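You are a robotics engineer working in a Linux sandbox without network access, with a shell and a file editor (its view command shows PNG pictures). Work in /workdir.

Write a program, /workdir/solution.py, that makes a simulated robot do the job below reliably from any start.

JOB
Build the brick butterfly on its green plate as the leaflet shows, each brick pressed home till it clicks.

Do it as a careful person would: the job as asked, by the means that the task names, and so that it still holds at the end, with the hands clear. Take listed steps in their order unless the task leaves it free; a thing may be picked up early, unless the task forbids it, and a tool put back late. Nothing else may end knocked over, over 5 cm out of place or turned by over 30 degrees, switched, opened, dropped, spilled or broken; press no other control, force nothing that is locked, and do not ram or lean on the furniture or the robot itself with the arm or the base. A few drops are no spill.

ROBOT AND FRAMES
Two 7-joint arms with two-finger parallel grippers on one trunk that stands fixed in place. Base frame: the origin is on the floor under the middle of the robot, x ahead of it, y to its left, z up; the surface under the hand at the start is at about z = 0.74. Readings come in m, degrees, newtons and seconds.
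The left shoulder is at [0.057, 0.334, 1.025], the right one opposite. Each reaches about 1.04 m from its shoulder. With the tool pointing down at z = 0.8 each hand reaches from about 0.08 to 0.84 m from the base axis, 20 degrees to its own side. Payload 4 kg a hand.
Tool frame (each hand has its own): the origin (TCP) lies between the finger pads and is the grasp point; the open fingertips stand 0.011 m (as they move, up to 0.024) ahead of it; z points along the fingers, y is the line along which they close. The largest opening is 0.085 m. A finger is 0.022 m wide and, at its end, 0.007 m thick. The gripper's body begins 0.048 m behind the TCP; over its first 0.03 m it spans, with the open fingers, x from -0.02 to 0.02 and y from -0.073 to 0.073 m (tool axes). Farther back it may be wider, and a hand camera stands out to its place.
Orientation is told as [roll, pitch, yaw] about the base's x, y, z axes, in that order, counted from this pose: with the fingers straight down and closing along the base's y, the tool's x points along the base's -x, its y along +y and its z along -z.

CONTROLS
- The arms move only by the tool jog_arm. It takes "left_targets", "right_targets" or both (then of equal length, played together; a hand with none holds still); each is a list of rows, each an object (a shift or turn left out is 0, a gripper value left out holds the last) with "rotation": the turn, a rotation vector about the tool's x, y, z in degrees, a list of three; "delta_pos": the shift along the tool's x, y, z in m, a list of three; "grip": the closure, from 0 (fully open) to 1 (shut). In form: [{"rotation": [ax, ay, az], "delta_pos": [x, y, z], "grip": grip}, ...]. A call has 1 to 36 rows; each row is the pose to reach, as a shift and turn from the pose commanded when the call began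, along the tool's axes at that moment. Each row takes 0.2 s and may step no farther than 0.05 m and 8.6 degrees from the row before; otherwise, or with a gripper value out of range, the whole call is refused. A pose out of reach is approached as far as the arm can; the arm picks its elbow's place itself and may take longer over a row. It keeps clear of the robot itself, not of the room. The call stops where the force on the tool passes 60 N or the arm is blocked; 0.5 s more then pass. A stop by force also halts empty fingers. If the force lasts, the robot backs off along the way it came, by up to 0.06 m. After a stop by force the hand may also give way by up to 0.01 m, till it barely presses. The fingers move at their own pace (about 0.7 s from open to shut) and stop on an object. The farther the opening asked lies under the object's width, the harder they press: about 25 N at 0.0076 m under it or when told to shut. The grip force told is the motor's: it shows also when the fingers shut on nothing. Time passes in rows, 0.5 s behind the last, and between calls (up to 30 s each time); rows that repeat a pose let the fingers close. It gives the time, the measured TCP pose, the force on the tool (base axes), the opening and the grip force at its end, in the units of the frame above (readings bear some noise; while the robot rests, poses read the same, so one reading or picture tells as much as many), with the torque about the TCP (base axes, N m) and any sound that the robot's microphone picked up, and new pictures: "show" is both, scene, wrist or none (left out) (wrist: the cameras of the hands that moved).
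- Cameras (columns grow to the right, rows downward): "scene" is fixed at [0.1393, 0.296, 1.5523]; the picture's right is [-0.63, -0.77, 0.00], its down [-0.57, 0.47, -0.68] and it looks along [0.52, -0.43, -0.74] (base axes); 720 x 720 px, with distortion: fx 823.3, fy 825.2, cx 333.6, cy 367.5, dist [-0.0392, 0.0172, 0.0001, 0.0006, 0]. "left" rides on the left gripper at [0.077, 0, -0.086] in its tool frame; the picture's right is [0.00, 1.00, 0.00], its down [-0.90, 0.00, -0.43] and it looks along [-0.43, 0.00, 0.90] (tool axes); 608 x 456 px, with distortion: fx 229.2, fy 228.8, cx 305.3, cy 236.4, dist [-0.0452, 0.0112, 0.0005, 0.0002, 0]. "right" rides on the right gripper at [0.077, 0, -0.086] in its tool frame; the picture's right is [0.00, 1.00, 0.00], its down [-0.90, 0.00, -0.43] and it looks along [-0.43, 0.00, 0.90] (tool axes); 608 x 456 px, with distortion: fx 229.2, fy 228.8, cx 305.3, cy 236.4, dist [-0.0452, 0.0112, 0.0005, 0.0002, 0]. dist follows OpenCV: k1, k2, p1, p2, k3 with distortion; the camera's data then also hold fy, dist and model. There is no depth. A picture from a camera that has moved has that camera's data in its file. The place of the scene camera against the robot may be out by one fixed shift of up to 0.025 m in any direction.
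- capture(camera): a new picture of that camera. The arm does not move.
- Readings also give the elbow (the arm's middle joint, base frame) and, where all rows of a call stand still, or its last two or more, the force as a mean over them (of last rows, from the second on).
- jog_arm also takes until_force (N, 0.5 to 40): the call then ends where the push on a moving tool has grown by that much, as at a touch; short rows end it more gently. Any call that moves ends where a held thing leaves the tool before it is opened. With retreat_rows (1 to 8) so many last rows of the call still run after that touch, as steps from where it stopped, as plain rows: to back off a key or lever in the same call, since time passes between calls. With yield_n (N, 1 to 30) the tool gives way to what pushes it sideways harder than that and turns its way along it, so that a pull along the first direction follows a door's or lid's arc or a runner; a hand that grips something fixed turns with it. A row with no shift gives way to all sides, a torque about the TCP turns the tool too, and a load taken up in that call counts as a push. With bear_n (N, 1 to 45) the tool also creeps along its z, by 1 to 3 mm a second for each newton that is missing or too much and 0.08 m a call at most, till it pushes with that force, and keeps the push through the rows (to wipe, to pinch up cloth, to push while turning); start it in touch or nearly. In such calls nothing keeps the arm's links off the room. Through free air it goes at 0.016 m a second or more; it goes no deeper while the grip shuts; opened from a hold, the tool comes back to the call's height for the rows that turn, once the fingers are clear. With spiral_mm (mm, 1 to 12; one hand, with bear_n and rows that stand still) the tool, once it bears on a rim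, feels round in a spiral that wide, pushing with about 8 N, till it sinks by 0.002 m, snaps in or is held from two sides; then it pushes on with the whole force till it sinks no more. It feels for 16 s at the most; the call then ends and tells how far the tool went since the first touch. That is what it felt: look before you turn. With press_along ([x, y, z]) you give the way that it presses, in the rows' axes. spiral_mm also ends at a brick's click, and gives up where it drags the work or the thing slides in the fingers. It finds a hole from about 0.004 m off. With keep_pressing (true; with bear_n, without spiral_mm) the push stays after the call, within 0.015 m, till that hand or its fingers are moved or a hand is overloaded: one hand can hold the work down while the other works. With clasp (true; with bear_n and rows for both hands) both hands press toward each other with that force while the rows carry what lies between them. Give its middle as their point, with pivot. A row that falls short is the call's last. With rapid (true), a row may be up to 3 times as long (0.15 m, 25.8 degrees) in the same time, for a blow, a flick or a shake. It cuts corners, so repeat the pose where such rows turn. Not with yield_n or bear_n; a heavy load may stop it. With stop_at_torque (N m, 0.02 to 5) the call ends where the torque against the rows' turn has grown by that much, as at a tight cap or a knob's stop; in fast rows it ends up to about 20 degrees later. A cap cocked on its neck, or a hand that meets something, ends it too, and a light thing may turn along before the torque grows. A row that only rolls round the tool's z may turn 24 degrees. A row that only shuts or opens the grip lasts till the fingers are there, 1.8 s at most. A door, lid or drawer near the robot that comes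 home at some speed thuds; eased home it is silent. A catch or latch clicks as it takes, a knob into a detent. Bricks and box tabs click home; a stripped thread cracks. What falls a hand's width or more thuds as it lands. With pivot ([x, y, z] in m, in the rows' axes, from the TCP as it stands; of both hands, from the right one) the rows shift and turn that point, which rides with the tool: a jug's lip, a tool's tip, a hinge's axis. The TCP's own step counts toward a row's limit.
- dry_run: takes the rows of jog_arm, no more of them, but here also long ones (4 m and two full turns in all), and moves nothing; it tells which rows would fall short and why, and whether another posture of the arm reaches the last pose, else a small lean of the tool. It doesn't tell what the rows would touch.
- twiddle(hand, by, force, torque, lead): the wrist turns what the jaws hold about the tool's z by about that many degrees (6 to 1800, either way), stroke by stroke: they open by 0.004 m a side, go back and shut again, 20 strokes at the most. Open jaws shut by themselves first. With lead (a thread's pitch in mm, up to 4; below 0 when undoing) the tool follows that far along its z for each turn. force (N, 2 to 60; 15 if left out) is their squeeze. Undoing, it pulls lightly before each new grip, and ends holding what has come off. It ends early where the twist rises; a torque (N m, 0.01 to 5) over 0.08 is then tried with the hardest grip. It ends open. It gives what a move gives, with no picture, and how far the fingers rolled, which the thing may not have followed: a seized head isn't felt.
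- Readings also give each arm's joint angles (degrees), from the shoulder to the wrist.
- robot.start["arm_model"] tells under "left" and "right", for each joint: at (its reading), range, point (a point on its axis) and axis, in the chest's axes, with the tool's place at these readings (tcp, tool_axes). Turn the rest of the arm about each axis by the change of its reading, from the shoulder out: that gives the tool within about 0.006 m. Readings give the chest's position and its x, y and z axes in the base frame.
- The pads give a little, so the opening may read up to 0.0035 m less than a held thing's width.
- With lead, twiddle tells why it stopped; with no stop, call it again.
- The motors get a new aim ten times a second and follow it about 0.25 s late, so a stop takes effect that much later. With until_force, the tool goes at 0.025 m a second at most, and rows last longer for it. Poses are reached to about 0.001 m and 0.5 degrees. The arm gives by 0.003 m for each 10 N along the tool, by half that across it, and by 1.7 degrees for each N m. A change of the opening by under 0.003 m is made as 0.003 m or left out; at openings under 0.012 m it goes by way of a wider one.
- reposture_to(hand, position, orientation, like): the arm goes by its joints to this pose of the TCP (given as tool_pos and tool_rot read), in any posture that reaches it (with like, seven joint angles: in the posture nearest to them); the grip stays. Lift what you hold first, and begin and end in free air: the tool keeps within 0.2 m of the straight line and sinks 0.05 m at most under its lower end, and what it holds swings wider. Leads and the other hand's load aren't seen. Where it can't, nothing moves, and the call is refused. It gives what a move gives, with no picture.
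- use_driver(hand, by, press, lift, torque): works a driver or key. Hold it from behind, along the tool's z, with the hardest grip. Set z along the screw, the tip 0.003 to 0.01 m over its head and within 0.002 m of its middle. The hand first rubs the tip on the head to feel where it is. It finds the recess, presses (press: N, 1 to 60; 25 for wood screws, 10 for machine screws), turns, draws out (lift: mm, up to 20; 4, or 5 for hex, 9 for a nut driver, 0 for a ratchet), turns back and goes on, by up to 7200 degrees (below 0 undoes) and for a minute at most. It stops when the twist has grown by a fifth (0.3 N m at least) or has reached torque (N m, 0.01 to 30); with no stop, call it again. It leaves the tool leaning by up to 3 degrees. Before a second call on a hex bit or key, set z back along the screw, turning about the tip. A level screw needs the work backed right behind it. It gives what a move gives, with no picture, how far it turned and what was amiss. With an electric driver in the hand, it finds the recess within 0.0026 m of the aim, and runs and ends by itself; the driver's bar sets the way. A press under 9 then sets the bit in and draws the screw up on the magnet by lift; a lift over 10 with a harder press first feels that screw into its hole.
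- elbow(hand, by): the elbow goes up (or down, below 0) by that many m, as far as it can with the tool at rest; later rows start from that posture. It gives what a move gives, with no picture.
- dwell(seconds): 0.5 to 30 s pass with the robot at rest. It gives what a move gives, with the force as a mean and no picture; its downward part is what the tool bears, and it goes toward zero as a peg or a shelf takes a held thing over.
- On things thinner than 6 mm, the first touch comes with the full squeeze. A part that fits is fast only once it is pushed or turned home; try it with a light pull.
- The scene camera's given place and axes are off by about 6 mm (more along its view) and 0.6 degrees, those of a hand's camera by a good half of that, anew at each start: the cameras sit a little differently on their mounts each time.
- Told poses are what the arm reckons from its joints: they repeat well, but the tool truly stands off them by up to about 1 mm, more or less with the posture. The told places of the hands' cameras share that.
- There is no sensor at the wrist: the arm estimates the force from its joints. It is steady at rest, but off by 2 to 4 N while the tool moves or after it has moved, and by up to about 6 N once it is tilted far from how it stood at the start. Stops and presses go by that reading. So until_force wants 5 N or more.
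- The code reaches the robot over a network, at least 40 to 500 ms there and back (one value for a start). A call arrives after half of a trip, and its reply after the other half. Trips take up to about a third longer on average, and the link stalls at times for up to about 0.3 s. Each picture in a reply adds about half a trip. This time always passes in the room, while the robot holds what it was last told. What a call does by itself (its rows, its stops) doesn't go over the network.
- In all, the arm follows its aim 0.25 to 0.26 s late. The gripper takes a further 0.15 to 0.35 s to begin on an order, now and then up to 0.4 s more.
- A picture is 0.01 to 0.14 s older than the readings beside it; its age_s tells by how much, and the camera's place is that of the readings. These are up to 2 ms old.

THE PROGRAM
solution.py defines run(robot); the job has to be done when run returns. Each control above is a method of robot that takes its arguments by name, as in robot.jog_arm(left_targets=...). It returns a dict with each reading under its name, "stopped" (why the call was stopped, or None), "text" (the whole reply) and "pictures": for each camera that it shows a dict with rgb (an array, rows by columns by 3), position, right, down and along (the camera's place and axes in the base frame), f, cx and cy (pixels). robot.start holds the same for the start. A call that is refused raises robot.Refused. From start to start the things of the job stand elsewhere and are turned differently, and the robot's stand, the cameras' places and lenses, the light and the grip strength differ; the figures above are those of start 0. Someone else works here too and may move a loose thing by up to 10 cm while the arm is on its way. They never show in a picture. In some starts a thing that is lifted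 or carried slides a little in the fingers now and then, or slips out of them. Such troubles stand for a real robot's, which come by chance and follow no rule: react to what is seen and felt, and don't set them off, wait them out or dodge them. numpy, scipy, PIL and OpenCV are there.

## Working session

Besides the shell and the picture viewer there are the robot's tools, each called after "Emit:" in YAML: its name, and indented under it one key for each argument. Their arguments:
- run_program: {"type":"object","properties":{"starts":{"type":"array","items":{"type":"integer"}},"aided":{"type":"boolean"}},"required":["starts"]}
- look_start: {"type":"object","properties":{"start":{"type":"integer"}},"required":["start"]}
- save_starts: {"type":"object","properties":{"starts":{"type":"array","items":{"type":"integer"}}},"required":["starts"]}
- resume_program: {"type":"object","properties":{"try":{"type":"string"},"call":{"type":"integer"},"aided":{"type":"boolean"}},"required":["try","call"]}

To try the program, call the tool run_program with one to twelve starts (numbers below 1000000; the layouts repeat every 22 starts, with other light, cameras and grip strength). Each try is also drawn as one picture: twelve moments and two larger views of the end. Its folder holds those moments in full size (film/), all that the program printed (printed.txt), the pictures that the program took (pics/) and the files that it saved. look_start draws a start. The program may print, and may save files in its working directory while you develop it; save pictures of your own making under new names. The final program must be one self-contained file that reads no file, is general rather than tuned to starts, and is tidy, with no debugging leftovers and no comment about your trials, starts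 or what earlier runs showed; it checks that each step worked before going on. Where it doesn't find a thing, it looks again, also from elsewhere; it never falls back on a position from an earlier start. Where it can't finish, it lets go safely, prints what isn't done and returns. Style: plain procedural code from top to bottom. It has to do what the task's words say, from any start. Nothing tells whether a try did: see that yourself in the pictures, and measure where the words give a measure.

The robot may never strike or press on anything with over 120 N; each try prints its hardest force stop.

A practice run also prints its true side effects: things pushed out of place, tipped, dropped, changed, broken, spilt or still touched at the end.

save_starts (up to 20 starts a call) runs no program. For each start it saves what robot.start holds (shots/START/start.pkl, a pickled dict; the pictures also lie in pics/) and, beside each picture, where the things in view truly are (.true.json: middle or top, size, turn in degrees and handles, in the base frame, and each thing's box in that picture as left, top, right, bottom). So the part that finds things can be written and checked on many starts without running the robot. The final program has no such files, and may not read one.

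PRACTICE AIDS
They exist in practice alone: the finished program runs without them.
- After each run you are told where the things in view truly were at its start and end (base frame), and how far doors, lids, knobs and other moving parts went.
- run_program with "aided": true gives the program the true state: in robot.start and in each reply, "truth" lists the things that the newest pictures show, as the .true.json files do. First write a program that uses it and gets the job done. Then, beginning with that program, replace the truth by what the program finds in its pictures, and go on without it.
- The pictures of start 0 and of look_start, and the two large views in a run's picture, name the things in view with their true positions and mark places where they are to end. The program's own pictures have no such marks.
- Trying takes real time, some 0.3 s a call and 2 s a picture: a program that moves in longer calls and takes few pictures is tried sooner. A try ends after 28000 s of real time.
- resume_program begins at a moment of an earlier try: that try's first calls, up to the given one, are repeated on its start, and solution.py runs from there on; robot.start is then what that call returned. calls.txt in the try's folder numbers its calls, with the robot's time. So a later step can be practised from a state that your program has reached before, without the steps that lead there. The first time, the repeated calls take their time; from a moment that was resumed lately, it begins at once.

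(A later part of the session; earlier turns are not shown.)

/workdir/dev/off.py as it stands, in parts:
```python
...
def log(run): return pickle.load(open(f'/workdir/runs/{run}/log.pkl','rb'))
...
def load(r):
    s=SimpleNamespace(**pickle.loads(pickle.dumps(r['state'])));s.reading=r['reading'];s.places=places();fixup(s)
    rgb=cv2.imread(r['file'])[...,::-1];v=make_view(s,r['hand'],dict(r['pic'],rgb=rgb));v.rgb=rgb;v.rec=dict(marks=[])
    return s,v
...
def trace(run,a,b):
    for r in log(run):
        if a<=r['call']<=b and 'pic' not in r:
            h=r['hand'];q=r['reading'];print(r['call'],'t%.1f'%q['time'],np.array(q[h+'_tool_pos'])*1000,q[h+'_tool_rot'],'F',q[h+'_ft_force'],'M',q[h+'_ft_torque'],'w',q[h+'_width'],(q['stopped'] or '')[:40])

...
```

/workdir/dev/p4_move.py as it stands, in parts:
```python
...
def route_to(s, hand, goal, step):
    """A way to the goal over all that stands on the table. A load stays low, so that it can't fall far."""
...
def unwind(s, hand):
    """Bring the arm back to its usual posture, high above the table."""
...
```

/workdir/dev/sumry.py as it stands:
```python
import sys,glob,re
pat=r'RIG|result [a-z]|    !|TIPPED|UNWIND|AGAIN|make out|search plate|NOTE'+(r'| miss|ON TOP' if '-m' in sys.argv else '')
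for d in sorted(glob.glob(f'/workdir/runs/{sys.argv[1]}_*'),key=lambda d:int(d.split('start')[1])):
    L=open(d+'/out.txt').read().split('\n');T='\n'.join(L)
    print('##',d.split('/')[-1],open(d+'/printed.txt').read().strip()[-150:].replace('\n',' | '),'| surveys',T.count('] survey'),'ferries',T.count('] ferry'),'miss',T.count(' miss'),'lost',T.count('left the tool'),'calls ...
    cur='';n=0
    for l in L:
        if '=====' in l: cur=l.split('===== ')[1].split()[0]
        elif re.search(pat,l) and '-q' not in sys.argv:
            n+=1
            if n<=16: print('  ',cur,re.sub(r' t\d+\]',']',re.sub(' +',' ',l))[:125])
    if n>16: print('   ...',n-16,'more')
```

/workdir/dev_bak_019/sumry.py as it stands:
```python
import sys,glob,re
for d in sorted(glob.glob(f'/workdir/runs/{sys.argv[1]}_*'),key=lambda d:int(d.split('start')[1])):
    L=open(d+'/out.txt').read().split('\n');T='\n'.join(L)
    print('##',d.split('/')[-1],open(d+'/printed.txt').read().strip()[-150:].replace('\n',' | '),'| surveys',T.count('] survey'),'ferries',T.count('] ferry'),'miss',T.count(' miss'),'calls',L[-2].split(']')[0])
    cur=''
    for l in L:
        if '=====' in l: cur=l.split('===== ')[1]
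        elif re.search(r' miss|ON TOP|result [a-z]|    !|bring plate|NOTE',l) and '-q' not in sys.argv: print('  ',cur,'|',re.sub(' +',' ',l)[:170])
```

```bash
cd /workdir/dev
python sumry.py 023
```

```text
## 023_start0 The butterfly is built. | surveys 4 ferries 9 miss 1 lost 0 calls [751 t1773
   7 [251] RIG DROP 7 d 210 [639.6 3.9 806.49 180. -45. 84.39]
   7 [254] result lost
   7 [287] search plate [ 703.64 -215.88 756.5 ] 0.03
   13 [459] RIG DROP 13 d 2 [ 689.44 -219.14 839.2 179.98 -0.02 13.84]
   13 [462] result lost
   13 [495] search plate [ 683.64 -211.77 774.5 ] 0.89
   13 [503] make out yellow | 2x2 [ 688. -217. 782.] up [0.01 0.01 1. ] sc 45.7 (24.5) sh 0.88 | 2x2 [ 688. -217. 782.] up [0.01 0.
   13 [503] ferry yellow 2x2 [ 0.69 -0.22] TIPPED ('right', '0', '0.048 0.45')
   16 [585] RIG DROP 16 d 49 [ 633.5 -178. 839.82 -179.98 -0.06 15.07]
   16 [588] result lost
   16 [621] search plate [ 714.39 -208.34 780.5 ] 0.06
   16 [631] make out white | round [616. -80. 748.] up [ 0.22 -0.98 0.03] sc 13.6 (7.9) sh 0.79 | round [616. -80. 748.] up [ 0.21 
   16 [631] ferry white round [ 0.62 -0.08] TIPPED ('right', '-15', '0.032 1.28')
   16 [641] UNWIND right [53.6, 38.6, 56.1, 73.7, 148.6, -83.4, -155.5]
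   16 [644] UNWIND right [12.5, 33.2, -21.2, 71.4, 11.9, 77.5, -8.6]
## 023_start14 The butterfly is built. | surveys 4 ferries 13 miss 2 lost 0 calls [848 t1810
   1 [87] result askew
   12 [420] RIG DROP 12 d 99 [ 620.87 -325.11 850.5 -179.98 0.01 -19.14]
   12 [423] result lost
   12 [456] search plate [ 535.98 -114.47 816.5 ] 0.11
   14 [518] make out black | slope [ 668. -597. 752.] up [-0. -0. 1.] sc 31.1 (16.2) sh 0.82 | slope [ 668. -597. 752.] up [-0. -0.
   15 [559] RIG DROP 15 d 101 [667.61 -93.92 839.28 179.96 0.04 25.58]
   15 [562] result lost
   15 [595] search plate [650.2 -96.61 765.5 ] 0.42
   15 [603] make out white | round [651. -82. 749.] up [-0.61 0.79 0.1 ] sc 13.2 (7.9) sh 0.72 | round [651. -82. 749.] up [-0.61 0
   15 [603] ferry white round [ 0.65 -0.08] TIPPED ('right', '-15', '0.032 1.13')
   17 [673] make out black | slope [ 668. -597. 752.] up [-0. -0. 1.] sc 31.1 (16.7) sh 0.84 | slope [ 668. -597. 752.] up [-0. -0.
   17 [681] RIG DROP 17 d 45 [ 675.93 -261.24 858.42 179.98 -0.07 -5.92]
   17 [684] result lost
   17 [717] search plate [ 701.47 -319.24 747.5 ] 0.93
   17 [727] make out black | slope [ 703. -321. 747.] up [ 0.42 0.5 -0.76] sc 41.0 (22.6) sh 0.81 | slope [ 703. -321. 747.] up [ 0
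   17 [727] ferry black slope [ 0.7 -0.32] TIPPED ('right', '-15', '0.048 3.78')
   ... 6 more
## 023_start17 The butterfly is built. | surveys 5 ferries 13 miss 5 lost 0 calls [907 t1750
   1 [95] RIG DROP 1 d 26 [ 636.34 -200.3 819.74 179.98 0.04 -13.05]
   1 [98] result lost
   1 [131] search plate [ 633.61 -198.12 768.2 ] 0.94
   1 [137] UNWIND right [-1.4, 12.4, -16.8, 107.8, 6.8, 35.4, -5.5]
   1 [140] UNWIND right [-5.8, 13.1, -22.4, 107.5, 9.9, 36.0, -8.4]
   1 [143] UNWIND right [-8.2, 13.4, -25.1, 107.5, 11.0, 35.9, -9.3]
   1 [146] make out black | 2x3 [ 635. -200. 762.] up [-0. 0. 1.] sc 42.7 (22.4) sh 0.85 | 2x3 [ 635. -200. 762.] up [-0. 0. 1.] s
   1 [146] ferry black 2x3 [ 0.64 -0.2 ] TIPPED ('right', '-0', '0.048 0.16')
   10 [415] RIG DROP 10 d 61 [ 711.17 -263.06 819.64 179.99 0. -4.37]
   10 [418] result lost
   10 [451] search plate [ 708.48 -261.5 771.2 ] 0.99
   10 [459] make out pink | 2x2 [ 711. -260. 782.] up [0.01 0. 1. ] sc 54.6 (28.1) sh 0.90 | 2x2 [ 711. -260. 782.] up [0.01 0. 1. 
   10 [469] make out pink | 2x2 [ 711. -260. 782.] up [0. 0. 1.] sc 54.5 (27.7) sh 0.92 | 2x2 [ 711. -260. 782.] up [0. 0. 1.] sc 5
   10 [469] ferry pink 2x2 [ 0.71 -0.26] TIPPED ('right', '-0', '0.048 0.07')
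   10 [477] ferry pink 2x2 [ 0.71 -0.26] TIPPED ('right', '0', '0.048 0.09')
   10 [490] make out pink
   ... 8 more
## 023_start26 Not done: 4 bricks are still missing, because a brick couldn't be picked up or didn't go home. | surveys 4 ferries 66 miss 1 lost 0 calls [709 t1398
   12 [372] RIG DROP 12 d 42 [ 644.28 -402.55 849.71 179.97 0. 8.68]
   12 [375] result lost
   12 [408] search plate [ 572.3 -415.14 749.8 ] 0.91
   12 [414] UNWIND right [-3.4, 2.5, 7.2, 119.0, -1.9, 33.4, 3.1]
   12 [417] UNWIND right [-43.9, 4.4, -36.0, 118.1, 5.6, 33.4, -4.4]
   12 [420] UNWIND right [-43.4, 4.3, -35.2, 118.1, 4.8, 33.2, -3.4]
   12 [423] make out black | slope [ 574. -415. 749.] up [ 0.12 -0.39 -0.91] sc 44.6 (22.1) sh 0.90 | slope [ 574. -415. 749.] up [
   12 [423] ferry black slope [ 0.57 -0.42] TIPPED ('right', '-30', '0.048 5.35')
   13 [470] RIG DROP 13 d 2 [ 677.48 -379.75 838.76 179.94 -0.04 -30.2 ]
   13 [473] result lost
   13 [506] search plate [ 674.35 -369.94 773.8 ] 0.97
   13 [514] make out yellow | 2x2 [ 677. -375. 781.] up [0. 0. 1.] sc 51.7 (26.1) sh 0.92 | 2x2 [ 677. -375. 781.] up [0. 0. 1.] sc
   13 [514] ferry yellow 2x2 [ 0.68 -0.38] TIPPED ('right', '-15', '0.059 3.01')
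   16 [614] RIG DROP 16 d 27 [ 670.69 -366.65 838.66 -179.95 0.02 -26.34]
   16 [617] result lost
   16 [694] search plate [ 649.97 -388.46 779.8 ] 0.68
   ... 61 more
## 023_start29 Not done: 19 bricks are still missing, because a black brick can't be found. | surveys 7 ferries 4 miss 0 lost 0 calls [360 t872
   0 [86] RIG DROP 0 d 24 [ 696.4 -213.97 800.06 180. 0. -2.53]
   0 [89] result askew
   0 [104] ! right heard: thud, thud off 0.7
   0 [123] UNWIND right [11.5, 13.7, 1.6, 105.4, -1.8, 36.0, 2.7]
   0 [126] UNWIND right [-1.6, 14.6, -14.8, 104.8, 6.4, 36.5, -4.8]
   0 [129] UNWIND right [-1.0, 14.5, -14.1, 104.9, 6.5, 36.3, -5.2]
   0 [132] search plate [ 557.45 -288.99 755.8 ] 0.53
   1 [200] search plate [ 557.63 -288.95 758.8 ] 0.54
   1 [217] make out black | 2x3 [793. 404. 758.] up [ 0.02 -0.99 0.1 ] sc 14.5 (11.9) sh 0.20 | 2x3 [787. 405. 759.] up [ 0.05 -0.
   1 [278] search plate [ 557.78 -289.33 758.8 ] 0.54
   1 [316] search plate [ 557.82 -289. 758.8 ] 0.53
   1 [354] search plate [ 557.58 -289.12 758.8 ] 0.55
## 023_start30 The butterfly is built. | surveys 4 ferries 9 miss 1 lost 0 calls [898 t2090
   7 [254] RIG DROP 7 d 121 [ 664.16 -51.68 818.39 -180. -0. -27.85]
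   7 [257] result lost
   7 [290] search plate [656.92 -78.31 754.8 ] 0.93
   14 [477] RIG DROP 14 d 78 [ 686.56 -94.69 839.63 -179.98 -0.02 12.47]
   14 [480] result lost
   14 [513] search plate [ 704.37 -305.12 766.8 ] 0.47
   15 [554] RIG DROP 15 d 114 [ 680.78 -59.36 837.88 -179.99 0.03 14.17]
   15 [557] result lost
   15 [612] search plate [ 710.34 -305.21 754.8 ] 0.34
   15 [622] make out white | round [677. -50. 747.] up [-0.38 0.92 0.03] sc 13.7 (7.2) sh 0.78 | round [677. -50. 747.] up [-0.38 0
   15 [622] ferry white round [ 0.68 -0.05] TIPPED ('right', '-15', '0.032 1.20')
   17 [693] result askew
   19 [758] result askew
   19 [771] result askew
   19 [787] result askew
   19 [800] result askew
   ... 5 more
```

```bash
cd /workdir/dev; sed -n '/RIG DROP 0/,/^\[13[0-9]/p' ../runs/023_start29/out.txt | cut -c1-200 | head -20; python - <<'E'
from off import *
trace('023_start29',86,105)
print()
trace('023_start17',132,141)
print()
trace('023_start0',636,647)
E
grep -n "dbg" p4_move.py | head -3; python - <<'E'
import pickle
L=pickle.load(open('/workdir/runs/023_start17/log.pkl','rb'))
r=[r for r in L if r['call']==136][0]['reading'];print({k:v for k,v in r.items() if not k.startswith(('left','truth'))})
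E
```

```text
[86 t222] RIG DROP 0 d 24 [ 696.4  -213.97  800.06  180.      0.     -2.53]
[89 t226]   held free [-0.1  -0.2  -7.06] [0.02 1.12 0.11] 0.89 firm [-0.52  0.15 31.28] [-0.01  0.05  0.17] 0.22
[89 t226] result askew
[92 t236]   put down [568.36 -69.62 778.16 180.    -1.12  28.91] lean 1 short 5.0
[104 t267]     ! right heard: thud, thud off 0.7
[117 t292]   plate [ 672.45 -212.99  739.17   -0.12    0.2    -2.5 ] share 0.75 wrong 0
[117 t292] survey 19 front 0.4960000000000001 pink 537,-150 pink 688,-356 purple 675,-494 purple 663,89 purple 571,29 red 515,140 orange 574,-601 orange 541,-228 orange 667,247 purple 843,112 black 54
[123 t308] UNWIND right [11.5, 13.7, 1.6, 105.4, -1.8, 36.0, 2.7]
[126 t318] UNWIND right [-1.6, 14.6, -14.8, 104.8, 6.4, 36.5, -4.8]
[129 t327] UNWIND right [-1.0, 14.5, -14.1, 104.9, 6.5, 36.3, -5.2]
[132 t333]   search plate [ 557.45 -288.99  755.8 ] 0.53
86 t222.7 [ 696.3 -214.2  799.5] [0.0, 0.0, 177.5] F [-0.4, 0.3, -0.2] M [-0.08, -0.01, -0.02] w 0.0316 
87 t224.5 [ 696.8 -213.6  789. ] [0.0, 0.0, 177.6] F [-0.2, 0.5, 0.8] M [-0.06, 0.06, 0.03] w 0.0432 
88 t226.4 [ 696.8 -213.6  789.2] [0.0, 0.0, 177.6] F [-0.1, 0.5, 1.0] M [-0.06, 0.04, 0.02] w 0.0316 
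90 t229.3 [ 696.3 -214.   819.2] [0.0, 0.0, 177.6] F [-1.2, 0.0, -0.8] M [-0.09, -0.01, -0.06] w 0.0316 
91 t233.9 [568.5 -69.4 808.3] [0.0, 1.1, -151.0] F [1.3, -0.5, -0.2] M [0.02, 0.31, -0.02] w 0.0316 
92 t236.5 [569.8 -68.6 783.2] [0.0, 1.7, -151.0] F [-0.7, -0.1, 0.4] M [-0.13, 0.0, -0.05] w 0.0252 stopped in row 8 (right hand): the force
93 t238.4 [570.  -68.3 813.6] [-0.1, 1.7, -151.0] F [-1.0, 0.4, -1.0] M [-0.1, -0.13, 0.02] w 0.0252 
94 t243.0 [ 420.2 -453.2  999.4] [0.0, -0.1, -179.8] F [0.7, 0.0, -0.3] M [-0.17, 0.22, 0.02] w 0.0252 
95 t247.3 [499.6  79.7 960.6] [0.1, 19.6, -179.9] F [1.5, 0.2, 0.5] M [-0.07, 0.31, -0.26] w 0.0852 
97 t251.4 [680.3  80.1 960.2] [0.1, 30.0, -179.8] F [1.9, 1.0, -0.5] M [-0.31, 0.18, -0.27] w 0.0852 
99 t255.6 [680.  300.  959.7] [0.1, 30.0, -179.8] F [2.0, 0.6, 1.8] M [-0.19, 0.33, -0.2] w 0.0852 
101 t259.5 [500.2 299.9 959.4] [-0.2, 19.9, -180.0] F [1.6, -0.1, 1.7] M [-0.1, 0.27, -0.1] w 0.0852 
103 t263.6 [ 419.6  453.1 1000.4] [0.1, 0.0, 179.9] F [1.6, 0.3, 1.3] M [-0.05, 0.19, -0.08] w 0.0852 
104 t267.3 [ 500.4 -340.   959.2] [0.1, 20.0, 179.8] F [-0.1, 1.0, 1.1] M [-0.17, 0.08, -0.05] w 0.0852 

132 t286.1 [ 617.9 -202.6  816.9] [0.1, -0.1, -166.7] F [1.3, 0.6, -0.6] M [-0.07, 0.26, -0.02] w 0.0848 
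134 t288.9 [ 543.1 -150.1  817.5] [0.1, 0.0, -166.7] F [1.0, 0.0, -0.4] M [0.03, 0.16, 0.03] w 0.0848 
136 t292.3 [ 535.6 -221.6  792.7] [0.0, 25.0, -166.7] F [1.6, 0.1, -0.6] M [0.04, 0.14, 0.1] w 0.0848 
137 t294.5 [ 535.6 -221.4 1000.3] [0.0, 25.0, -166.7] F [1.0, -0.6, -0.6] M [0.13, 0.11, 0.12] w 0.0848 
138 t296.9 [ 418.9 -453.1  999.9] [-0.3, 0.1, -180.0] F [1.3, 0.2, -0.5] M [-0.05, 0.2, 0.04] w 0.0848 
139 t300.7 [ 535.  -222.5  791.5] [0.2, 24.6, -166.6] F [1.6, 0.2, -0.2] M [0.02, 0.19, 0.05] w 0.0848 
140 t302.9 [ 534.7 -221.5  999.6] [0.2, 24.7, -166.6] F [1.2, 1.0, -2.2] M [-0.05, -0.02, 0.03] w 0.0848 
141 t305.3 [ 418.9 -452.5 1000.6] [-0.1, 0.1, -179.9] F [-0.4, 0.9, 0.0] M [-0.12, 0.0, -0.07] w 0.0848 

636 t1488.2 [ 550.7 -124.5  790.6] [-0.1, 65.2, -102.0] F [0.5, -2.1, 0.0] M [0.37, 0.1, -0.13] w 0.0156 
637 t1491.0 [ 550.8 -124.   760.3] [0.0, 65.7, -101.9] F [0.2, -1.9, 1.5] M [0.22, 0.0, 0.08] w 0.0156 stopped in row 9 (right hand): the force
638 t1492.8 [ 550.8 -124.   760.3] [0.1, 65.7, -101.9] F [0.2, -1.7, 0.6] M [0.22, -0.02, 0.07] w 0.032 
639 t1494.9 [ 550.2 -124.2  800.1] [0.1, 65.7, -101.8] F [1.4, -1.7, -2.4] M [0.51, 0.18, -0.21] w 0.032 
640 t1500.1 [ 537.3 -113.3  818. ] [0.0, 0.0, -155.2] F [-2.8, 0.6, 0.7] M [0.12, -0.45, 0.03] w 0.0852 
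641 t1502.6 [ 537.1 -113.6 1001.2] [0.0, 0.0, -155.2] F [-1.9, 0.5, -0.4] M [0.12, -0.42, -0.01] w 0.0852 
642 t1513.3 [ 419.9 -453.  1000.3] [-0.2, 0.0, -179.7] F [-0.6, 1.2, 0.0] M [0.07, 0.0, 0.01] w 0.0852 
643 t1517.7 [ 538.4 -113.9  816.1] [0.2, -0.1, -155.5] F [-1.1, 0.8, 0.2] M [0.0, -0.29, -0.01] w 0.0852 
644 t1520.3 [ 538.2 -114.4 1001.2] [0.2, -0.1, -155.5] F [-0.4, -0.5, 0.1] M [0.33, -0.06, -0.13] w 0.0852 
645 t1523.2 [ 419.9 -452.9 1000.5] [-0.1, 0.0, -179.8] F [0.5, 1.4, 0.9] M [0.03, 0.14, -0.05] w 0.0852 
646 t1527.6 [ 537.6 -113.9  816.8] [-0.1, 0.1, -155.2] F [-1.8, -0.4, 1.1] M [0.3, -0.32, 0.07] w 0.0852 
59:        note(s, hand)  #dbg
122:    say("UNWIND", hand, s.reading[hand + "_joint angles"])  #dbg
126:        note(s, hand)  #dbg
{'stopped': None, 'time': 292.3, 'right_tool_pos': [0.5356, -0.2216, 0.7927], 'right_tool_rot': [0.0, 25.0, -166.7], 'right_ft_force': [1.6, 0.1, -0.6], 'right_mean force': [1.74, 0.06, -0.96], 'right_ft_torque': [0.04, 0.14, 0.1], 'right_width': 0.0848, 'right_finger_force': 0.0, 'right_joint angles': [13.5, 35.6, 1.4, 123.5, 16.0, -4.3, -15.4], 'right_elbow': [0.2991, -0.278, 1.3669], "right joints allow a turn about the tool's z of": [260.0, -260.0], 'chest position': [0.0001, -0.0001, 1.0249], 'chest axes': [[1.0, 0.0, 0.0], [0.0, 1.0, 0.0], [0.0, 0.0, 1.0]]}
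```

```bash
cd /workdir/dev; sed -n '/RIG DROP 16/,$p' ../runs/023_start26/out.txt | grep -v "  plate" | cut -c1-210 | head -14; echo; sed -n '/===== 17/,$p' ../runs/023_start30/out.txt | grep -E "held|result|pick|PRESS|=====|put down" | cut -c1-150 | head -48; echo;  sed -n '/RIG DROP 10/,/===== 11/p' ../runs/023_start17/out.txt | grep -v "  plate" | cut -c1-170 | head -32
```

```text
[614 t1216] RIG DROP 16 d 27 [ 670.69 -366.65  838.66 -179.95    0.02  -26.34]
[617 t1220] result lost
[686 t1350] survey 3 front 0.4960000000000001 red 601,-167 red 541,198 black 626,-621
[694 t1364]   search plate [ 649.97 -388.46  779.8 ] 0.68
[700 t1376] UNWIND right [0.6, 12.0, 8.3, 107.6, -4.5, 35.7, 5.2]
[703 t1385] UNWIND right [-29.3, 14.6, -28.9, 106.6, 13.8, 36.6, -11.6]
[706 t1393] UNWIND right [-29.7, 14.5, -29.1, 106.5, 13.7, 36.4, -11.6]
[709 t1398]   study white ['round'] [ 649.97 -388.46  779.8 ] 3
[709 t1398]   make out white | round [ 648. -387.  771.] up [-0.49  0.5  -0.71] sc 9.1 (5.0) sh 0.86 | round [ 648. -387.  771.] up [-0.49  0.51 -0.71] sc 9.0 (5.1) sh 0.85
[709 t1398] clear the way [0. 0.] 1
[709 t1398] ferry white round [ 0.65 -0.39] TIPPED None
[709 t1398] clear the way [0. 0.] 1
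[709 t1398] ferry white round [ 0.65 -0.39] TIPPED None
[709 t1398] clear the way [0. 0.] 1

[683 t1596] ===== 17 black slope
[690 t1617]   pick right [ 712.91 -315.61  770.32  180.      0.   -121.42] short -0.4 width 0.0317 of 0.0315 31.1
[693 t1625]   held free [ 0.16  0.31 -1.65] [ 0.05 -0.87 -0.17] 0.83 firm [-0.28  0.25 31.12] [-0.02 -0.01 -0.03] 0.33
[693 t1625] result askew
[696 t1635]   put down [ 731.   -342.54  769.9   180.      0.     -0.62] lean -0 short 0.3
[703 t1650]   pick right [ 732.   -343.07  770.32  180.      0.     -0.9 ] short -0.1 width 0.0317 of 0.0315 30.4
[706 t1656]   held free [-0.26  0.35  0.99] [ 0.03 -2.25 -0.02] 0.81 firm [ 0.43  0.39 31.43] [-0.01 -0.05  0.05] 0.61
[709 t1661]   held free [-0.51  0.25  0.72] [-0.01 -1.56 -0.08] 0.86 firm [ 0.48  0.29 31.45] [ 0.01 -0.12  0.01] 0.78
[714 t1671]   PRESS slope [0. 0.] off [-0.12  0.09] h 0.4 CLICK
[715 t1673] result None
[718 t1679] ===== 18 red round
[725 t1695]   pick right [ 554.3  -135.19  771.    180.      0.     16.  ] short 0.4 width 0.0155 of 0.0155 30.7
[728 t1701]   held free [ 3.25 -0.06  4.72] [-0.03 -2.73 -0.  ] 0.38 firm [ 0.19  0.12 32.59] [-0.01  0.02  0.  ] 0.57
[731 t1706]   held free [ 5.29 -0.1   7.99] [ 0.03  0.58 -0.  ] 0.60 firm [ 0.51 -0.03 32.6 ] [ 0.    0.02 -0.  ] 0.50
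[736 t1715]   PRESS round [0. 0.] off [ 0.3  -0.38] h 0.1 CLICK
[737 t1717] result None
[740 t1724] ===== 19 red round
[745 t1739]   pick right [640.41 162.91 767.33 180.   -15.    60.  ] short -0.3 width 0.0155 of 0.0155 30.3
[748 t1746]   put down [577.03 102.26 767.   180.   -15.    58.31] lean 15 short 0.7
[755 t1760]   pick right [579.3  105.33 771.   180.     0.    40.  ] short -0.3 width 0.0155 of 0.0155 30.9
[758 t1769]   held free [ 2.18 -0.09  4.25] [ 0.02  0.27 -0.  ] 0.71 firm [-0.31 -0.05 31.92] [-0.   -0.02  0.  ] 0.38
[758 t1769] result askew
[761 t1779]   put down [ 728.7  -342.44  766.44  180.     -0.27   -0.29] lean 0 short 4.6
[768 t1793]   pick right [ 729.78 -342.45  771.    180.      0.      4.  ] short -0.4 width 0.0155 of 0.0155 31.2
[771 t1800]   held free [ 1.33 -0.04  3.25] [-0.01  0.16  0.  ] 0.55 firm [-0.18  0.05 31.83] [ 0.   -0.02  0.  ] 0.35
[771 t1800] result askew
[774 t1810]   put down [ 731.   -342.54  770.6   180.      0.     -0.62] lean -0 short 0.5
[781 t1824]   pick right [ 731.08 -342.8   771.    180.      0.      4.  ] short -0.1 width 0.0155 of 0.0155 31.1
[784 t1830]   held free [2.88 0.28 5.21] [ 0.02  1.24 -0.  ] 0.62 firm [ 0.23 -0.02 32.14] [-0.   -0.03 -0.  ] 0.48
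[787 t1835]   held free [ 0.99 -0.48  4.45] [-0.04  2.89  0.01] 0.35 firm [ 0.11  0.36 32.09] [-0.01 -0.01  0.  ] 0.35
[787 t1835] result askew
[790 t1846]   put down [ 731.   -342.54  770.9   180.      0.     -0.62] lean -0 short 0.2
[797 t1860]   pick right [ 731.34 -342.71  771.    180.      0.      4.  ] short -0.2 width 0.0155 of 0.0155 31.4
[800 t1866]   held free [2.84 0.24 3.7 ] [ 0.   -0.52  0.  ] 0.62 firm [ 0.74  0.11 32.02] [-0.01 -0.01  0.  ] 0.33
[800 t1866] result askew
[803 t1877]   put down [ 731.   -342.54  770.8   180.      0.     -0.62] lean 0 short 0.5
[810 t1890]   pick right [ 731.36 -342.36  771.    180.      0.      0.  ] short -0.4 width 0.0155 of 0.0155 31.2
[813 t1897]   held free [ 1.68 -0.04  3.12] [-0.    0.01  0.  ] 0.65 firm [-0.15  0.01 31.8 ] [-0. -0.  0.] 0.35
[813 t1897] result askew
[816 t1908]   put down [ 731.   -342.54  770.6   180.      0.     -0.62] lean -0 short 0.4
[823 t1921]   pick right [ 730.95 -342.6   771.    180.      0.      0.  ] short -0.2 width 0.0155 of 0.0155 30.4
[826 t1928]   held free [2.52 0.2  4.79] [ 0.01  0.92 -0.  ] 0.67 firm [ 0.06  0.08 32.02] [-0.01 -0.03 -0.  ] 0.38
[829 t1933]   held free [ 0.74 -0.33  3.54] [-0.01  1.7   0.  ] 0.38 firm [ 0.05  0.26 31.99] [-0.02  0.01  0.  ] 0.33
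[829 t1933] result askew
[832 t1944]   put down [ 731.   -342.54  770.8   180.      0.     -0.62] lean -0 short -0.2
[839 t1958]   pick right [ 730.63 -342.6   771.    180.      0.      4.  ] short -0.5 width 0.0155 of 0.0155 30.8
[842 t1964]   held free [ 4.24 -0.19  4.51] [-0.   -5.29 -0.  ] 0.65 firm [-0.13  0.17 31.69] [-0.   -0.01  0.  ] 0.30
[842 t1964] result askew

[415 t838] RIG DROP 10 d 61 [ 711.17 -263.06  819.64  179.99    0.     -4.37]
[418 t841] result lost
[443 t888] survey 10 front 0.4960000000000001 red 561,-155 red 719,256 pink 603,283 black 760,-60 yellow 568,-555 black 770,-343 black 668,-418 pink 738,-277 white 561,-1
[451 t903]   search plate [ 708.48 -261.5   771.2 ] 0.99
[459 t917]   study pink ['2x2'] [ 708.48 -261.5   771.2 ] 4
[459 t917]   make out pink | 2x2 [ 711. -260.  782.] up [0.01 0.   1.  ] sc 54.6 (28.1) sh 0.90 | 2x2 [ 711. -260.  782.] up [0.01 0.   1.  ] sc 54.6 (26.5) sh 0.90
[459 t917] clear the way [0. 0.] 2
[461 t923]   identify pink | 2x2 [ 720.8 -261.3  740.    56.9] sc 2.0 cov -0.9 sh 0.32 st [ 5 -1 11  3]
[469 t937]   study pink ['2x2'] [ 738.24 -277.24  751.4 ] 4
[469 t937]   make out pink | 2x2 [ 711. -260.  782.] up [0. 0. 1.] sc 54.5 (27.7) sh 0.92 | 2x2 [ 711. -260.  782.] up [0. 0. 1.] sc 54.5 (25.8) sh 0.91
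[469 t937] clear the way [0. 0.] 2
[469 t937] ferry pink 2x2 [ 0.71 -0.26] TIPPED ('right', '-0', '0.048 0.07')
[472 t947]   pick right [ 711.25 -260.07  795.67  180.      0.     -4.84] short -0.1 width 0.0316 of 0.0316 23.9
[475 t955]   put down [ 602.93 -358.    765.13  180.     -0.3    -2.02] lean 0 short 0.7
[477 t958] clear the way [0. 0.] 1
[477 t958] ferry pink 2x2 [ 0.71 -0.26] TIPPED ('right', '0', '0.048 0.09')
[480 t965]   pick right [ 711.38 -259.88  795.47  180.      0.     -4.81] short 0.0 width 0.0 of 0.0316 17.8
[482 t968] clear the way [0. 0.] 1
[490 t979]   study pink ['2x2'] [ 711.39 -259.87  781.8 ] 4
[490 t979]   make out pink
[514 t1024] survey 10 front 0.4960000000000001 red 560,-155 red 721,255 pink 604,-356 pink 604,283 yellow 568,-554 black 666,-417 black 769,-342 black 760,-59 white 517,-
[516 t1029]   identify pink | 2x2 [ 603.7 -357.3  740.9   -2. ] sc 9.1 cov 13.4 sh 0.86 st [20 24 21 21]
[518 t1032]   identify pink | 2x2 [ 603.5 -357.3  741.3   -2.1] sc 9.1 cov 13.1 sh 0.88 st [24 23 24 26]
[521 t1037]   pick right [ 603.47 -357.26  771.72  180.      0.     -2.14] short 0.3 width 0.0316 of 0.0315 23.9
[524 t1043]   held free [ 0.5  -0.06  0.97] [0.08 0.35 0.25] 0.95 firm [ 0.02  0.1  31.72] [ 0.02  0.02 -0.15] 0.93
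[527 t1047]   held free [0.71 0.45 1.24] [0.1  0.33 0.26] 0.95 firm [ 0.02 -0.36 31.69] [ 0.01  0.03 -0.1 ] 0.90
[530 t1052]     stage 2 h 3.5 F [-0.7  1.1  6.1] xy [0.22 0.25] r 0.67 -1
[531 t1054]     stage 12 h 0.6 F [-0.4  1.  11. ] xy [0.12 0.15] r 0.67 -1
[532 t1055]     stage 18 h 0.5 F [-1.9  0.9 15.4] xy [0.22 0.25] r 0.67 0
[533 t1057]   PRESS 2x2 [0. 0.] off [-0.1   0.22] h 0.5 CLICK
[534 t1058] result None
[537 t1063] ===== 11 pink 2x2
```

```bash
cd /workdir && wc -l dev/*.py
```

```text
    34 dev/b_data.py
     9 dev/b_lost.py
    21 dev/b_rig.py
    27 dev/build.py
    27 dev/c1.py
    23 dev/c2.py
     8 dev/data.py
     9 dev/ed.py
    69 dev/ex.py
    12 dev/geo.py
    71 dev/head.py
    15 dev/heldstat.py
    20 dev/leaf.py
    24 dev/mv.py
    51 dev/off.py
    41 dev/p1_geo.py
    94 dev/p2_see.py
   157 dev/p3_fit.py
   174 dev/p4_move.py
    76 dev/p5_survey.py
   242 dev/p6_find.py
   195 dev/p7_stray.py
   299 dev/p8_handle.py
   282 dev/p9_build.py
    19 dev/pstat.py
    27 dev/rec.py
    27 dev/samp.py
    10 dev/sounds.py
    12 dev/sumry.py
    29 dev/t1.py
    28 dev/t2.py
     6 dev/t3.py
    16 dev/t4.py
    12 dev/t5.py
    15 dev/t6.py
    12 dev/v1.py
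    93 dev/vis0.py
    19 dev/x1.py
    26 dev/x2.py
  2331 total
```

```bash
cd /workdir && cat dev/head.py dev/p1_geo.py dev/p4_move.py
```

```text
"""Builds the brick butterfly of the leaflet on its green plate."""
from functools import lru_cache
from types import SimpleNamespace

import cv2
import numpy as np
from numpy.linalg import inv, norm
from scipy import ndimage
from scipy.optimize import least_squares
from scipy.spatial import ConvexHull, cKDTree
from scipy.spatial.transform import Rotation
from scipy.stats import theilslopes

# Bricks, in metres. A brick's frame lies in the middle of its underside; a slope falls toward its +x.
PITCH, GAP = 0.016, 0.00025
BODY, PLATE, LIP = 0.0192, 0.0064, 0.0064
STUD_HEIGHT, STUD_RADIUS, HOLE_RADIUS, TUBE_RADIUS = 0.004, 0.0046, 0.0029, 0.0066
STUDS = {"plate": (10, 10), "2x3": (3, 2), "2x2": (2, 2), "slope": (2, 2), "round": (1, 1)}
SYMMETRY = {"plate": 90, "2x3": 180, "2x2": 90, "slope": 360, "round": 20}
PUSHES = {"2x3": (2, 18, 24, 30, 36), "2x2": (2, 12, 18, 24, 30), "slope": (2, 12, 18, 24, 30), "round": (1, 5, 9, 13)}

# The leaflet, step by step: colour, kind, column and row of the middle as seen from above, layer, turn,
# and the grip that leaves room for the fingers (closing along the brick's x or y, along y high up, or on its studs).
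LEAFLET = [
    (2, "black", "2x3", 4.5, 3.0, 0, 0, "y"),
    (2, "black", "2x3", 4.5, 6.0, 0, 0, "y"),
    (3, "purple", "2x3", 2.0, 3.5, 0, 90, "y"),
    (3, "purple", "2x3", 7.0, 3.5, 0, 90, "y"),
    (4, "orange", "2x2", 2.5, 6.5, 0, 90, "y"),
    (4, "orange", "2x2", 6.5, 6.5, 0, 90, "y"),
    (5, "purple", "2x3", 1.0, 1.5, 0, 90, "x"),
    (5, "purple", "2x3", 8.0, 1.5, 0, 90, "x"),
    (6, "orange", "slope", 2.5, 6.5, 1, 90, "y"),
    (6, "orange", "slope", 6.5, 6.5, 1, -90, "y"),
    (7, "pink", "2x2", 1.5, 2.5, 1, 0, "y"),
    (7, "pink", "2x2", 7.5, 2.5, 1, 0, "y"),
    (8, "black", "slope", 4.5, 6.5, 1, 180, "studs"),
    (8, "yellow", "2x2", 4.5, 4.5, 1, 0, "y"),
    (9, "black", "2x2", 4.5, 2.5, 1, 0, "high"),
    (10, "white", "round", 1.0, 2.0, 2, 0, "y"),
    (10, "white", "round", 8.0, 2.0, 2, 0, "y"),
    (11, "black", "slope", 4.5, 2.5, 2, 180, "y"),
    (12, "red", "round", 4.0, 2.0, 3, 90, "y"),
    (12, "red", "round", 5.0, 2.0, 3, 90, "y"),
]

# Offsets in millimetres at which a brick is tried, one after the other.
SEARCH = [(0, 0), (0, 0), (0.6, 0), (-0.6, 0), (0, 0.6), (0, -0.6), (0.8, 0.8), (-0.8, -0.8), (0.8, -0.8), (-0.8, 0.8)]

# Rounds of the search for a fallen brick's pose: guesses kept, variations tried of each, and leeway in cells.
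NARROWING = [(400, 16, 9), (300, 16, 7), (200, 16, 7), (120, 20, 5), (80, 24, 5), (50, 30, 3), (30, 30, 3), (20, 40, 3), (8, 1, 3)]

# Robot and room.
TABLE = 0.74
FULL_OPENING = 0.085
FINGER_HALF_WIDTH = 0.011
REACH = 0.70
WRIST = 0.31
CAMERA = np.array([0.077, 0, -0.086])
GIVE = 0.00063  # how far the arm gives for each newton of a downward push

# Pixel labels.
LABELS = ["hidden", "wood", "grey", "edge", "black", "white", "green", "purple", "pink", "red", "orange", "yellow"]
HIDDEN, WOOD, GREY, EDGE, BLACK, WHITE, GREEN, PURPLE, PINK, RED, ORANGE, YELLOW = range(len(LABELS))
WOOD_TINT = np.array([0.15, 0, -0.19])
CELL, FINE = 0.002, 0.0006
DICE = np.random.default_rng(0)


class Stuck(Exception):
    """The job can't be carried on."""
def frame(p=(0, 0, 0), R=np.eye(3)):
    T = np.eye(4)
    T[:3, :3], T[:3, 3] = R, p
    return T


def turn(axis, degrees):
    return frame(R=Rotation.from_euler(axis, degrees, degrees=True).as_matrix())


def flat(x, y, z, yaw=0.0):
    return frame((x, y, z)) @ turn("z", yaw)


def nudge(v):
    return frame(v[:3], Rotation.from_rotvec(v[3:]).as_matrix())


def six(T):
    return np.r_[T[:3, 3], Rotation.from_matrix(T[:3, :3]).as_rotvec()]


def apply(T, points):
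    return points @ T[:3, :3].T + T[:3, 3]


def raised(T, dz):
    return frame((0, 0, dz)) @ T


def yaw_of(T):
    return np.degrees(np.arctan2(T[1, 0], T[0, 0]))


def nearest(angle, to, period=360):
    return angle + period * round((to - angle) / period)


def hand_pose(x, y, z, heading, lean=0.0):
    """Tool pose with its camera toward `heading` and its fingers leaning that way from straight down."""
    return flat(x, y, z, heading) @ turn("x", 180) @ turn("y", lean)
def tool(s, hand):
    R = Rotation.from_euler("xyz", s.reading[hand + "_tool_rot"], degrees=True).as_matrix()
    return frame(s.reading[hand + "_tool_pos"], R @ np.diag([-1.0, 1.0, -1.0]))


def bearing(s, hand, p):
    d = p[:2] - s.shoulder[hand][:2]
    return np.degrees(np.arctan2(d[1], d[0]))


def radius(s, hand, p):
    return norm(p[..., :2] - s.shoulder[hand][:2], axis=-1)


def heading_of(T):
    return np.degrees(np.arctan2(T[0, 1], -T[1, 1]))


def reachable(s, hand, T):
    return norm(T[:3, 3] - WRIST * T[:3, 2] - s.shoulder[hand]) < REACH + 0.005


def path(s, hand, goals, step):
    """Poses one row apart through the goals; the wrist turns the way that keeps it off its stop."""
    poses, A = [], s.aim[hand]
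    ha = nearest(heading_of(A), bearing(s, hand, A[:3, 3]) + s.wrist_sign[hand] * s.reading[hand + "_joint angles"][6])
    for B in goals:
        hb = nearest(heading_of(B), bearing(s, hand, B[:3, 3]))
        ta, tb = (frame(R=(turn("z", -h) @ T)[:3, :3]) for h, T in ((ha, A), (hb, B)))
        tilt, shift = six(inv(ta) @ tb), B[:3, 3] - A[:3, 3]
        angle = np.hypot(hb - ha, np.degrees(norm(tilt)))
        n = max(1, int(np.ceil(max(norm(shift) / step, angle / 8))))
        for k in np.arange(1, n + 1) / n:
            poses.append(flat(*(A[:3, 3] + k * shift), ha + k * (hb - ha)) @ ta @ nudge(k * tilt))
        A, ha = B, hb
    return poses


def listen(s, reply):
    """Keep count of the bricks that are home: each clicks as it seats, and pops if it comes loose again."""
    sounds = reply.get("heard") or ""
    s.clicks += sounds.count("click") - sounds.count("pop")


def move(s, hand, *goals, step=0.04, rest=1, opening=None, **options):
    """Move through the goals. Returns whether the hand got there without being stopped or falling short."""
    poses = path(s, hand, goals, step)
    poses += [poses[-1] if poses else s.aim[hand]] * rest
    while poses:
        back = inv(s.aim[hand])
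        steps = [six(back @ T) for T in poses[:36]]
        count = next((k for k, v in enumerate(steps) if norm(v[3:]) > 2.9), len(steps))
        rows = [{"delta_pos": v[:3].tolist(), "rotation": np.degrees(v[3:]).tolist()} for v in steps[:count]]
        if opening is not None:
            rows[0]["grip"] = float(np.clip(1 - opening / FULL_OPENING, 0, 1))
        s.aim[hand], poses = poses[count - 1], poses[count:]
        s.reading = s.robot.jog_arm(**{hand + "_targets": rows}, **options)
        listen(s, s.reading)
        note(s, hand)  #dbg
        off = six(inv(s.aim[hand]) @ tool(s, hand))
        in_air = bool(goals) and not options
        if s.reading["stopped"] or in_air and (norm(off[:3]) > 0.002 or norm(off[3:]) > 0.02):
            s.aim[hand] = tool(s, hand)
            return False
        if in_air:
            s.aim[hand] = s.aim[hand] @ nudge(0.2 * off)
    return True


def sink(s, hand, z, past=0.0, force=7, step=0.005):
    """Lower the hand to the height z or so far past it, or till it meets something. Returns its height above z."""
    move(s, hand, raised(s.aim[hand], z - past - s.aim[hand][2, 3]), step=step, until_force=force)
    return tool(s, hand)[2, 3] - z


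def lift(s, hand, dz, step=0.01):
    move(s, hand, raised(s.aim[hand], dz), step=step)


def set_fingers(s, hand, opening):
    move(s, hand, opening=opening, rest=2)
    return s.reading[hand + "_width"]


def drawn_in(s, hand, T):
    """The nearest place to T where the hand may turn any way."""
    p, shoulder = T[:3, 3].copy(), s.shoulder[hand]
    p[:2] = shoulder[:2] + (p - shoulder)[:2] * min(1, REACH / radius(s, hand, p))
    p[1] = np.clip(p[1], -0.55, 0.55)
    return frame(p, T[:3, :3])


def safe_height(s, points, T):
    """The lowest height at which the hand and its load pass safely over the points near a pose."""
    away, hang = norm(points[:, :2] - T[:2, 3], axis=1) - 0.15 * norm(T[:2, 2]), 0.032
    if s.held is None or s.lost is not None:
        top = points[away < 0.08, 2].max(initial=s.table + BODY + STUD_HEIGHT) + 0.03 * (s.lost is not None)
    else:
        top = (points[:, 2] - 0.03 * (away > 0.055))[away < 0.09].max(initial=s.table - 0.004)
    if s.held is not None:
        hang = max(hang, T[2, 3] - apply(T @ s.held.T, hull_points(s.held.brick.kind))[:, 2].min())
    return top + hang + 0.018


def route_to(s, hand, goal, step):
    """A way to the goal over all that stands on the table. A load stays low, so that it can't fall far."""
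    stops = [s.aim[hand], *path(s, hand, [drawn_in(s, hand, s.aim[hand]), drawn_in(s, hand, goal), goal], step)]
    points, places = standing(s), np.array([T[:3, 3] for T in stops])
    heights = np.array([safe_height(s, points, T) for T in stops])
    if s.held is None:
        heights = np.maximum(heights.max(), places[:, 2])
    else:
        heights[[0, -1]] = np.maximum(heights, places[:, 2])[[0, -1]]
        heights = (heights - (norm(places[:, None, :2] - places[:, :2], axis=-1) - 0.02).clip(0)).max(1)
    return [raised(T, z - T[2, 3]) for T, z in zip(stops, heights)] + [goal]


def unwind(s, hand):
    """Bring the arm back to its usual posture, high above the table."""
    home = parking_pose(s, hand)
    lift(s, hand, home[2, 3] - s.aim[hand][2, 3], step=0.03)
    say("UNWIND", hand, s.reading[hand + "_joint angles"])  #dbg
    try:
        s.reading = s.robot.reposture_to(hand=hand, position=home[:3, 3].tolist(), orientation=[0, 0, 180],
                                         like=[*s.robot.start[hand + "_joint angles"][:6], 0])
        note(s, hand)  #dbg
    except s.robot.Refused as refusal:
        print(f"The {hand} arm keeps its posture: {refusal}")
    s.aim[hand] = tool(s, hand)


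def travel(s, hand, goal, opening=None):
    """Go to a pose, after the other hand has made room. Gives up if the hand loses its load."""
    if s.working not in (None, hand):
        park(s, s.working)
    s.working, step = hand, 0.04 if s.held is None else 0.022
    for attempt in range(3):
        arrived = move(s, hand, *route_to(s, hand, goal, 0.95 * step), step=step, opening=opening, rest=2)
        flipped = s.reading[hand + "_joint angles"][5] < 0 and goal[2, 2] < -0.85
        if arrived and not flipped:
            return True
        if s.held is not None:
            set_fingers(s, hand, 0)
            if not holding(s, s.held):
                break
        if flipped or attempt == 1:
            unwind(s, hand)
    return False


def parking_pose(s, hand):
    x, y, _ = s.shoulder[hand]
    return hand_pose(x + 0.36, 1.35 * y, s.table + 0.26, 0)


def park(s, hand):
    s.working = None
    travel(s, hand, parking_pose(s, hand))
    s.working = None


def look(s, hand):
    reply = s.robot.capture(camera=hand)
    listen(s, reply)
    picture = reply["pictures"][hand]
    view = make_view(s, hand, picture)
    keep(s, hand, view, picture, reply)  #dbg
    return view


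def leaned(s, hand, point, heading, ahead, leans=(0, 15, 25, 35, 45)):
    """The most upright pose within reach that has the point so far ahead of the TCP, or None."""
    poses = (hand_pose(*point, heading, lean) @ frame((0, 0, -ahead)) for lean in leans)
    return next((T for T in poses if reachable(s, hand, T)), None)
```

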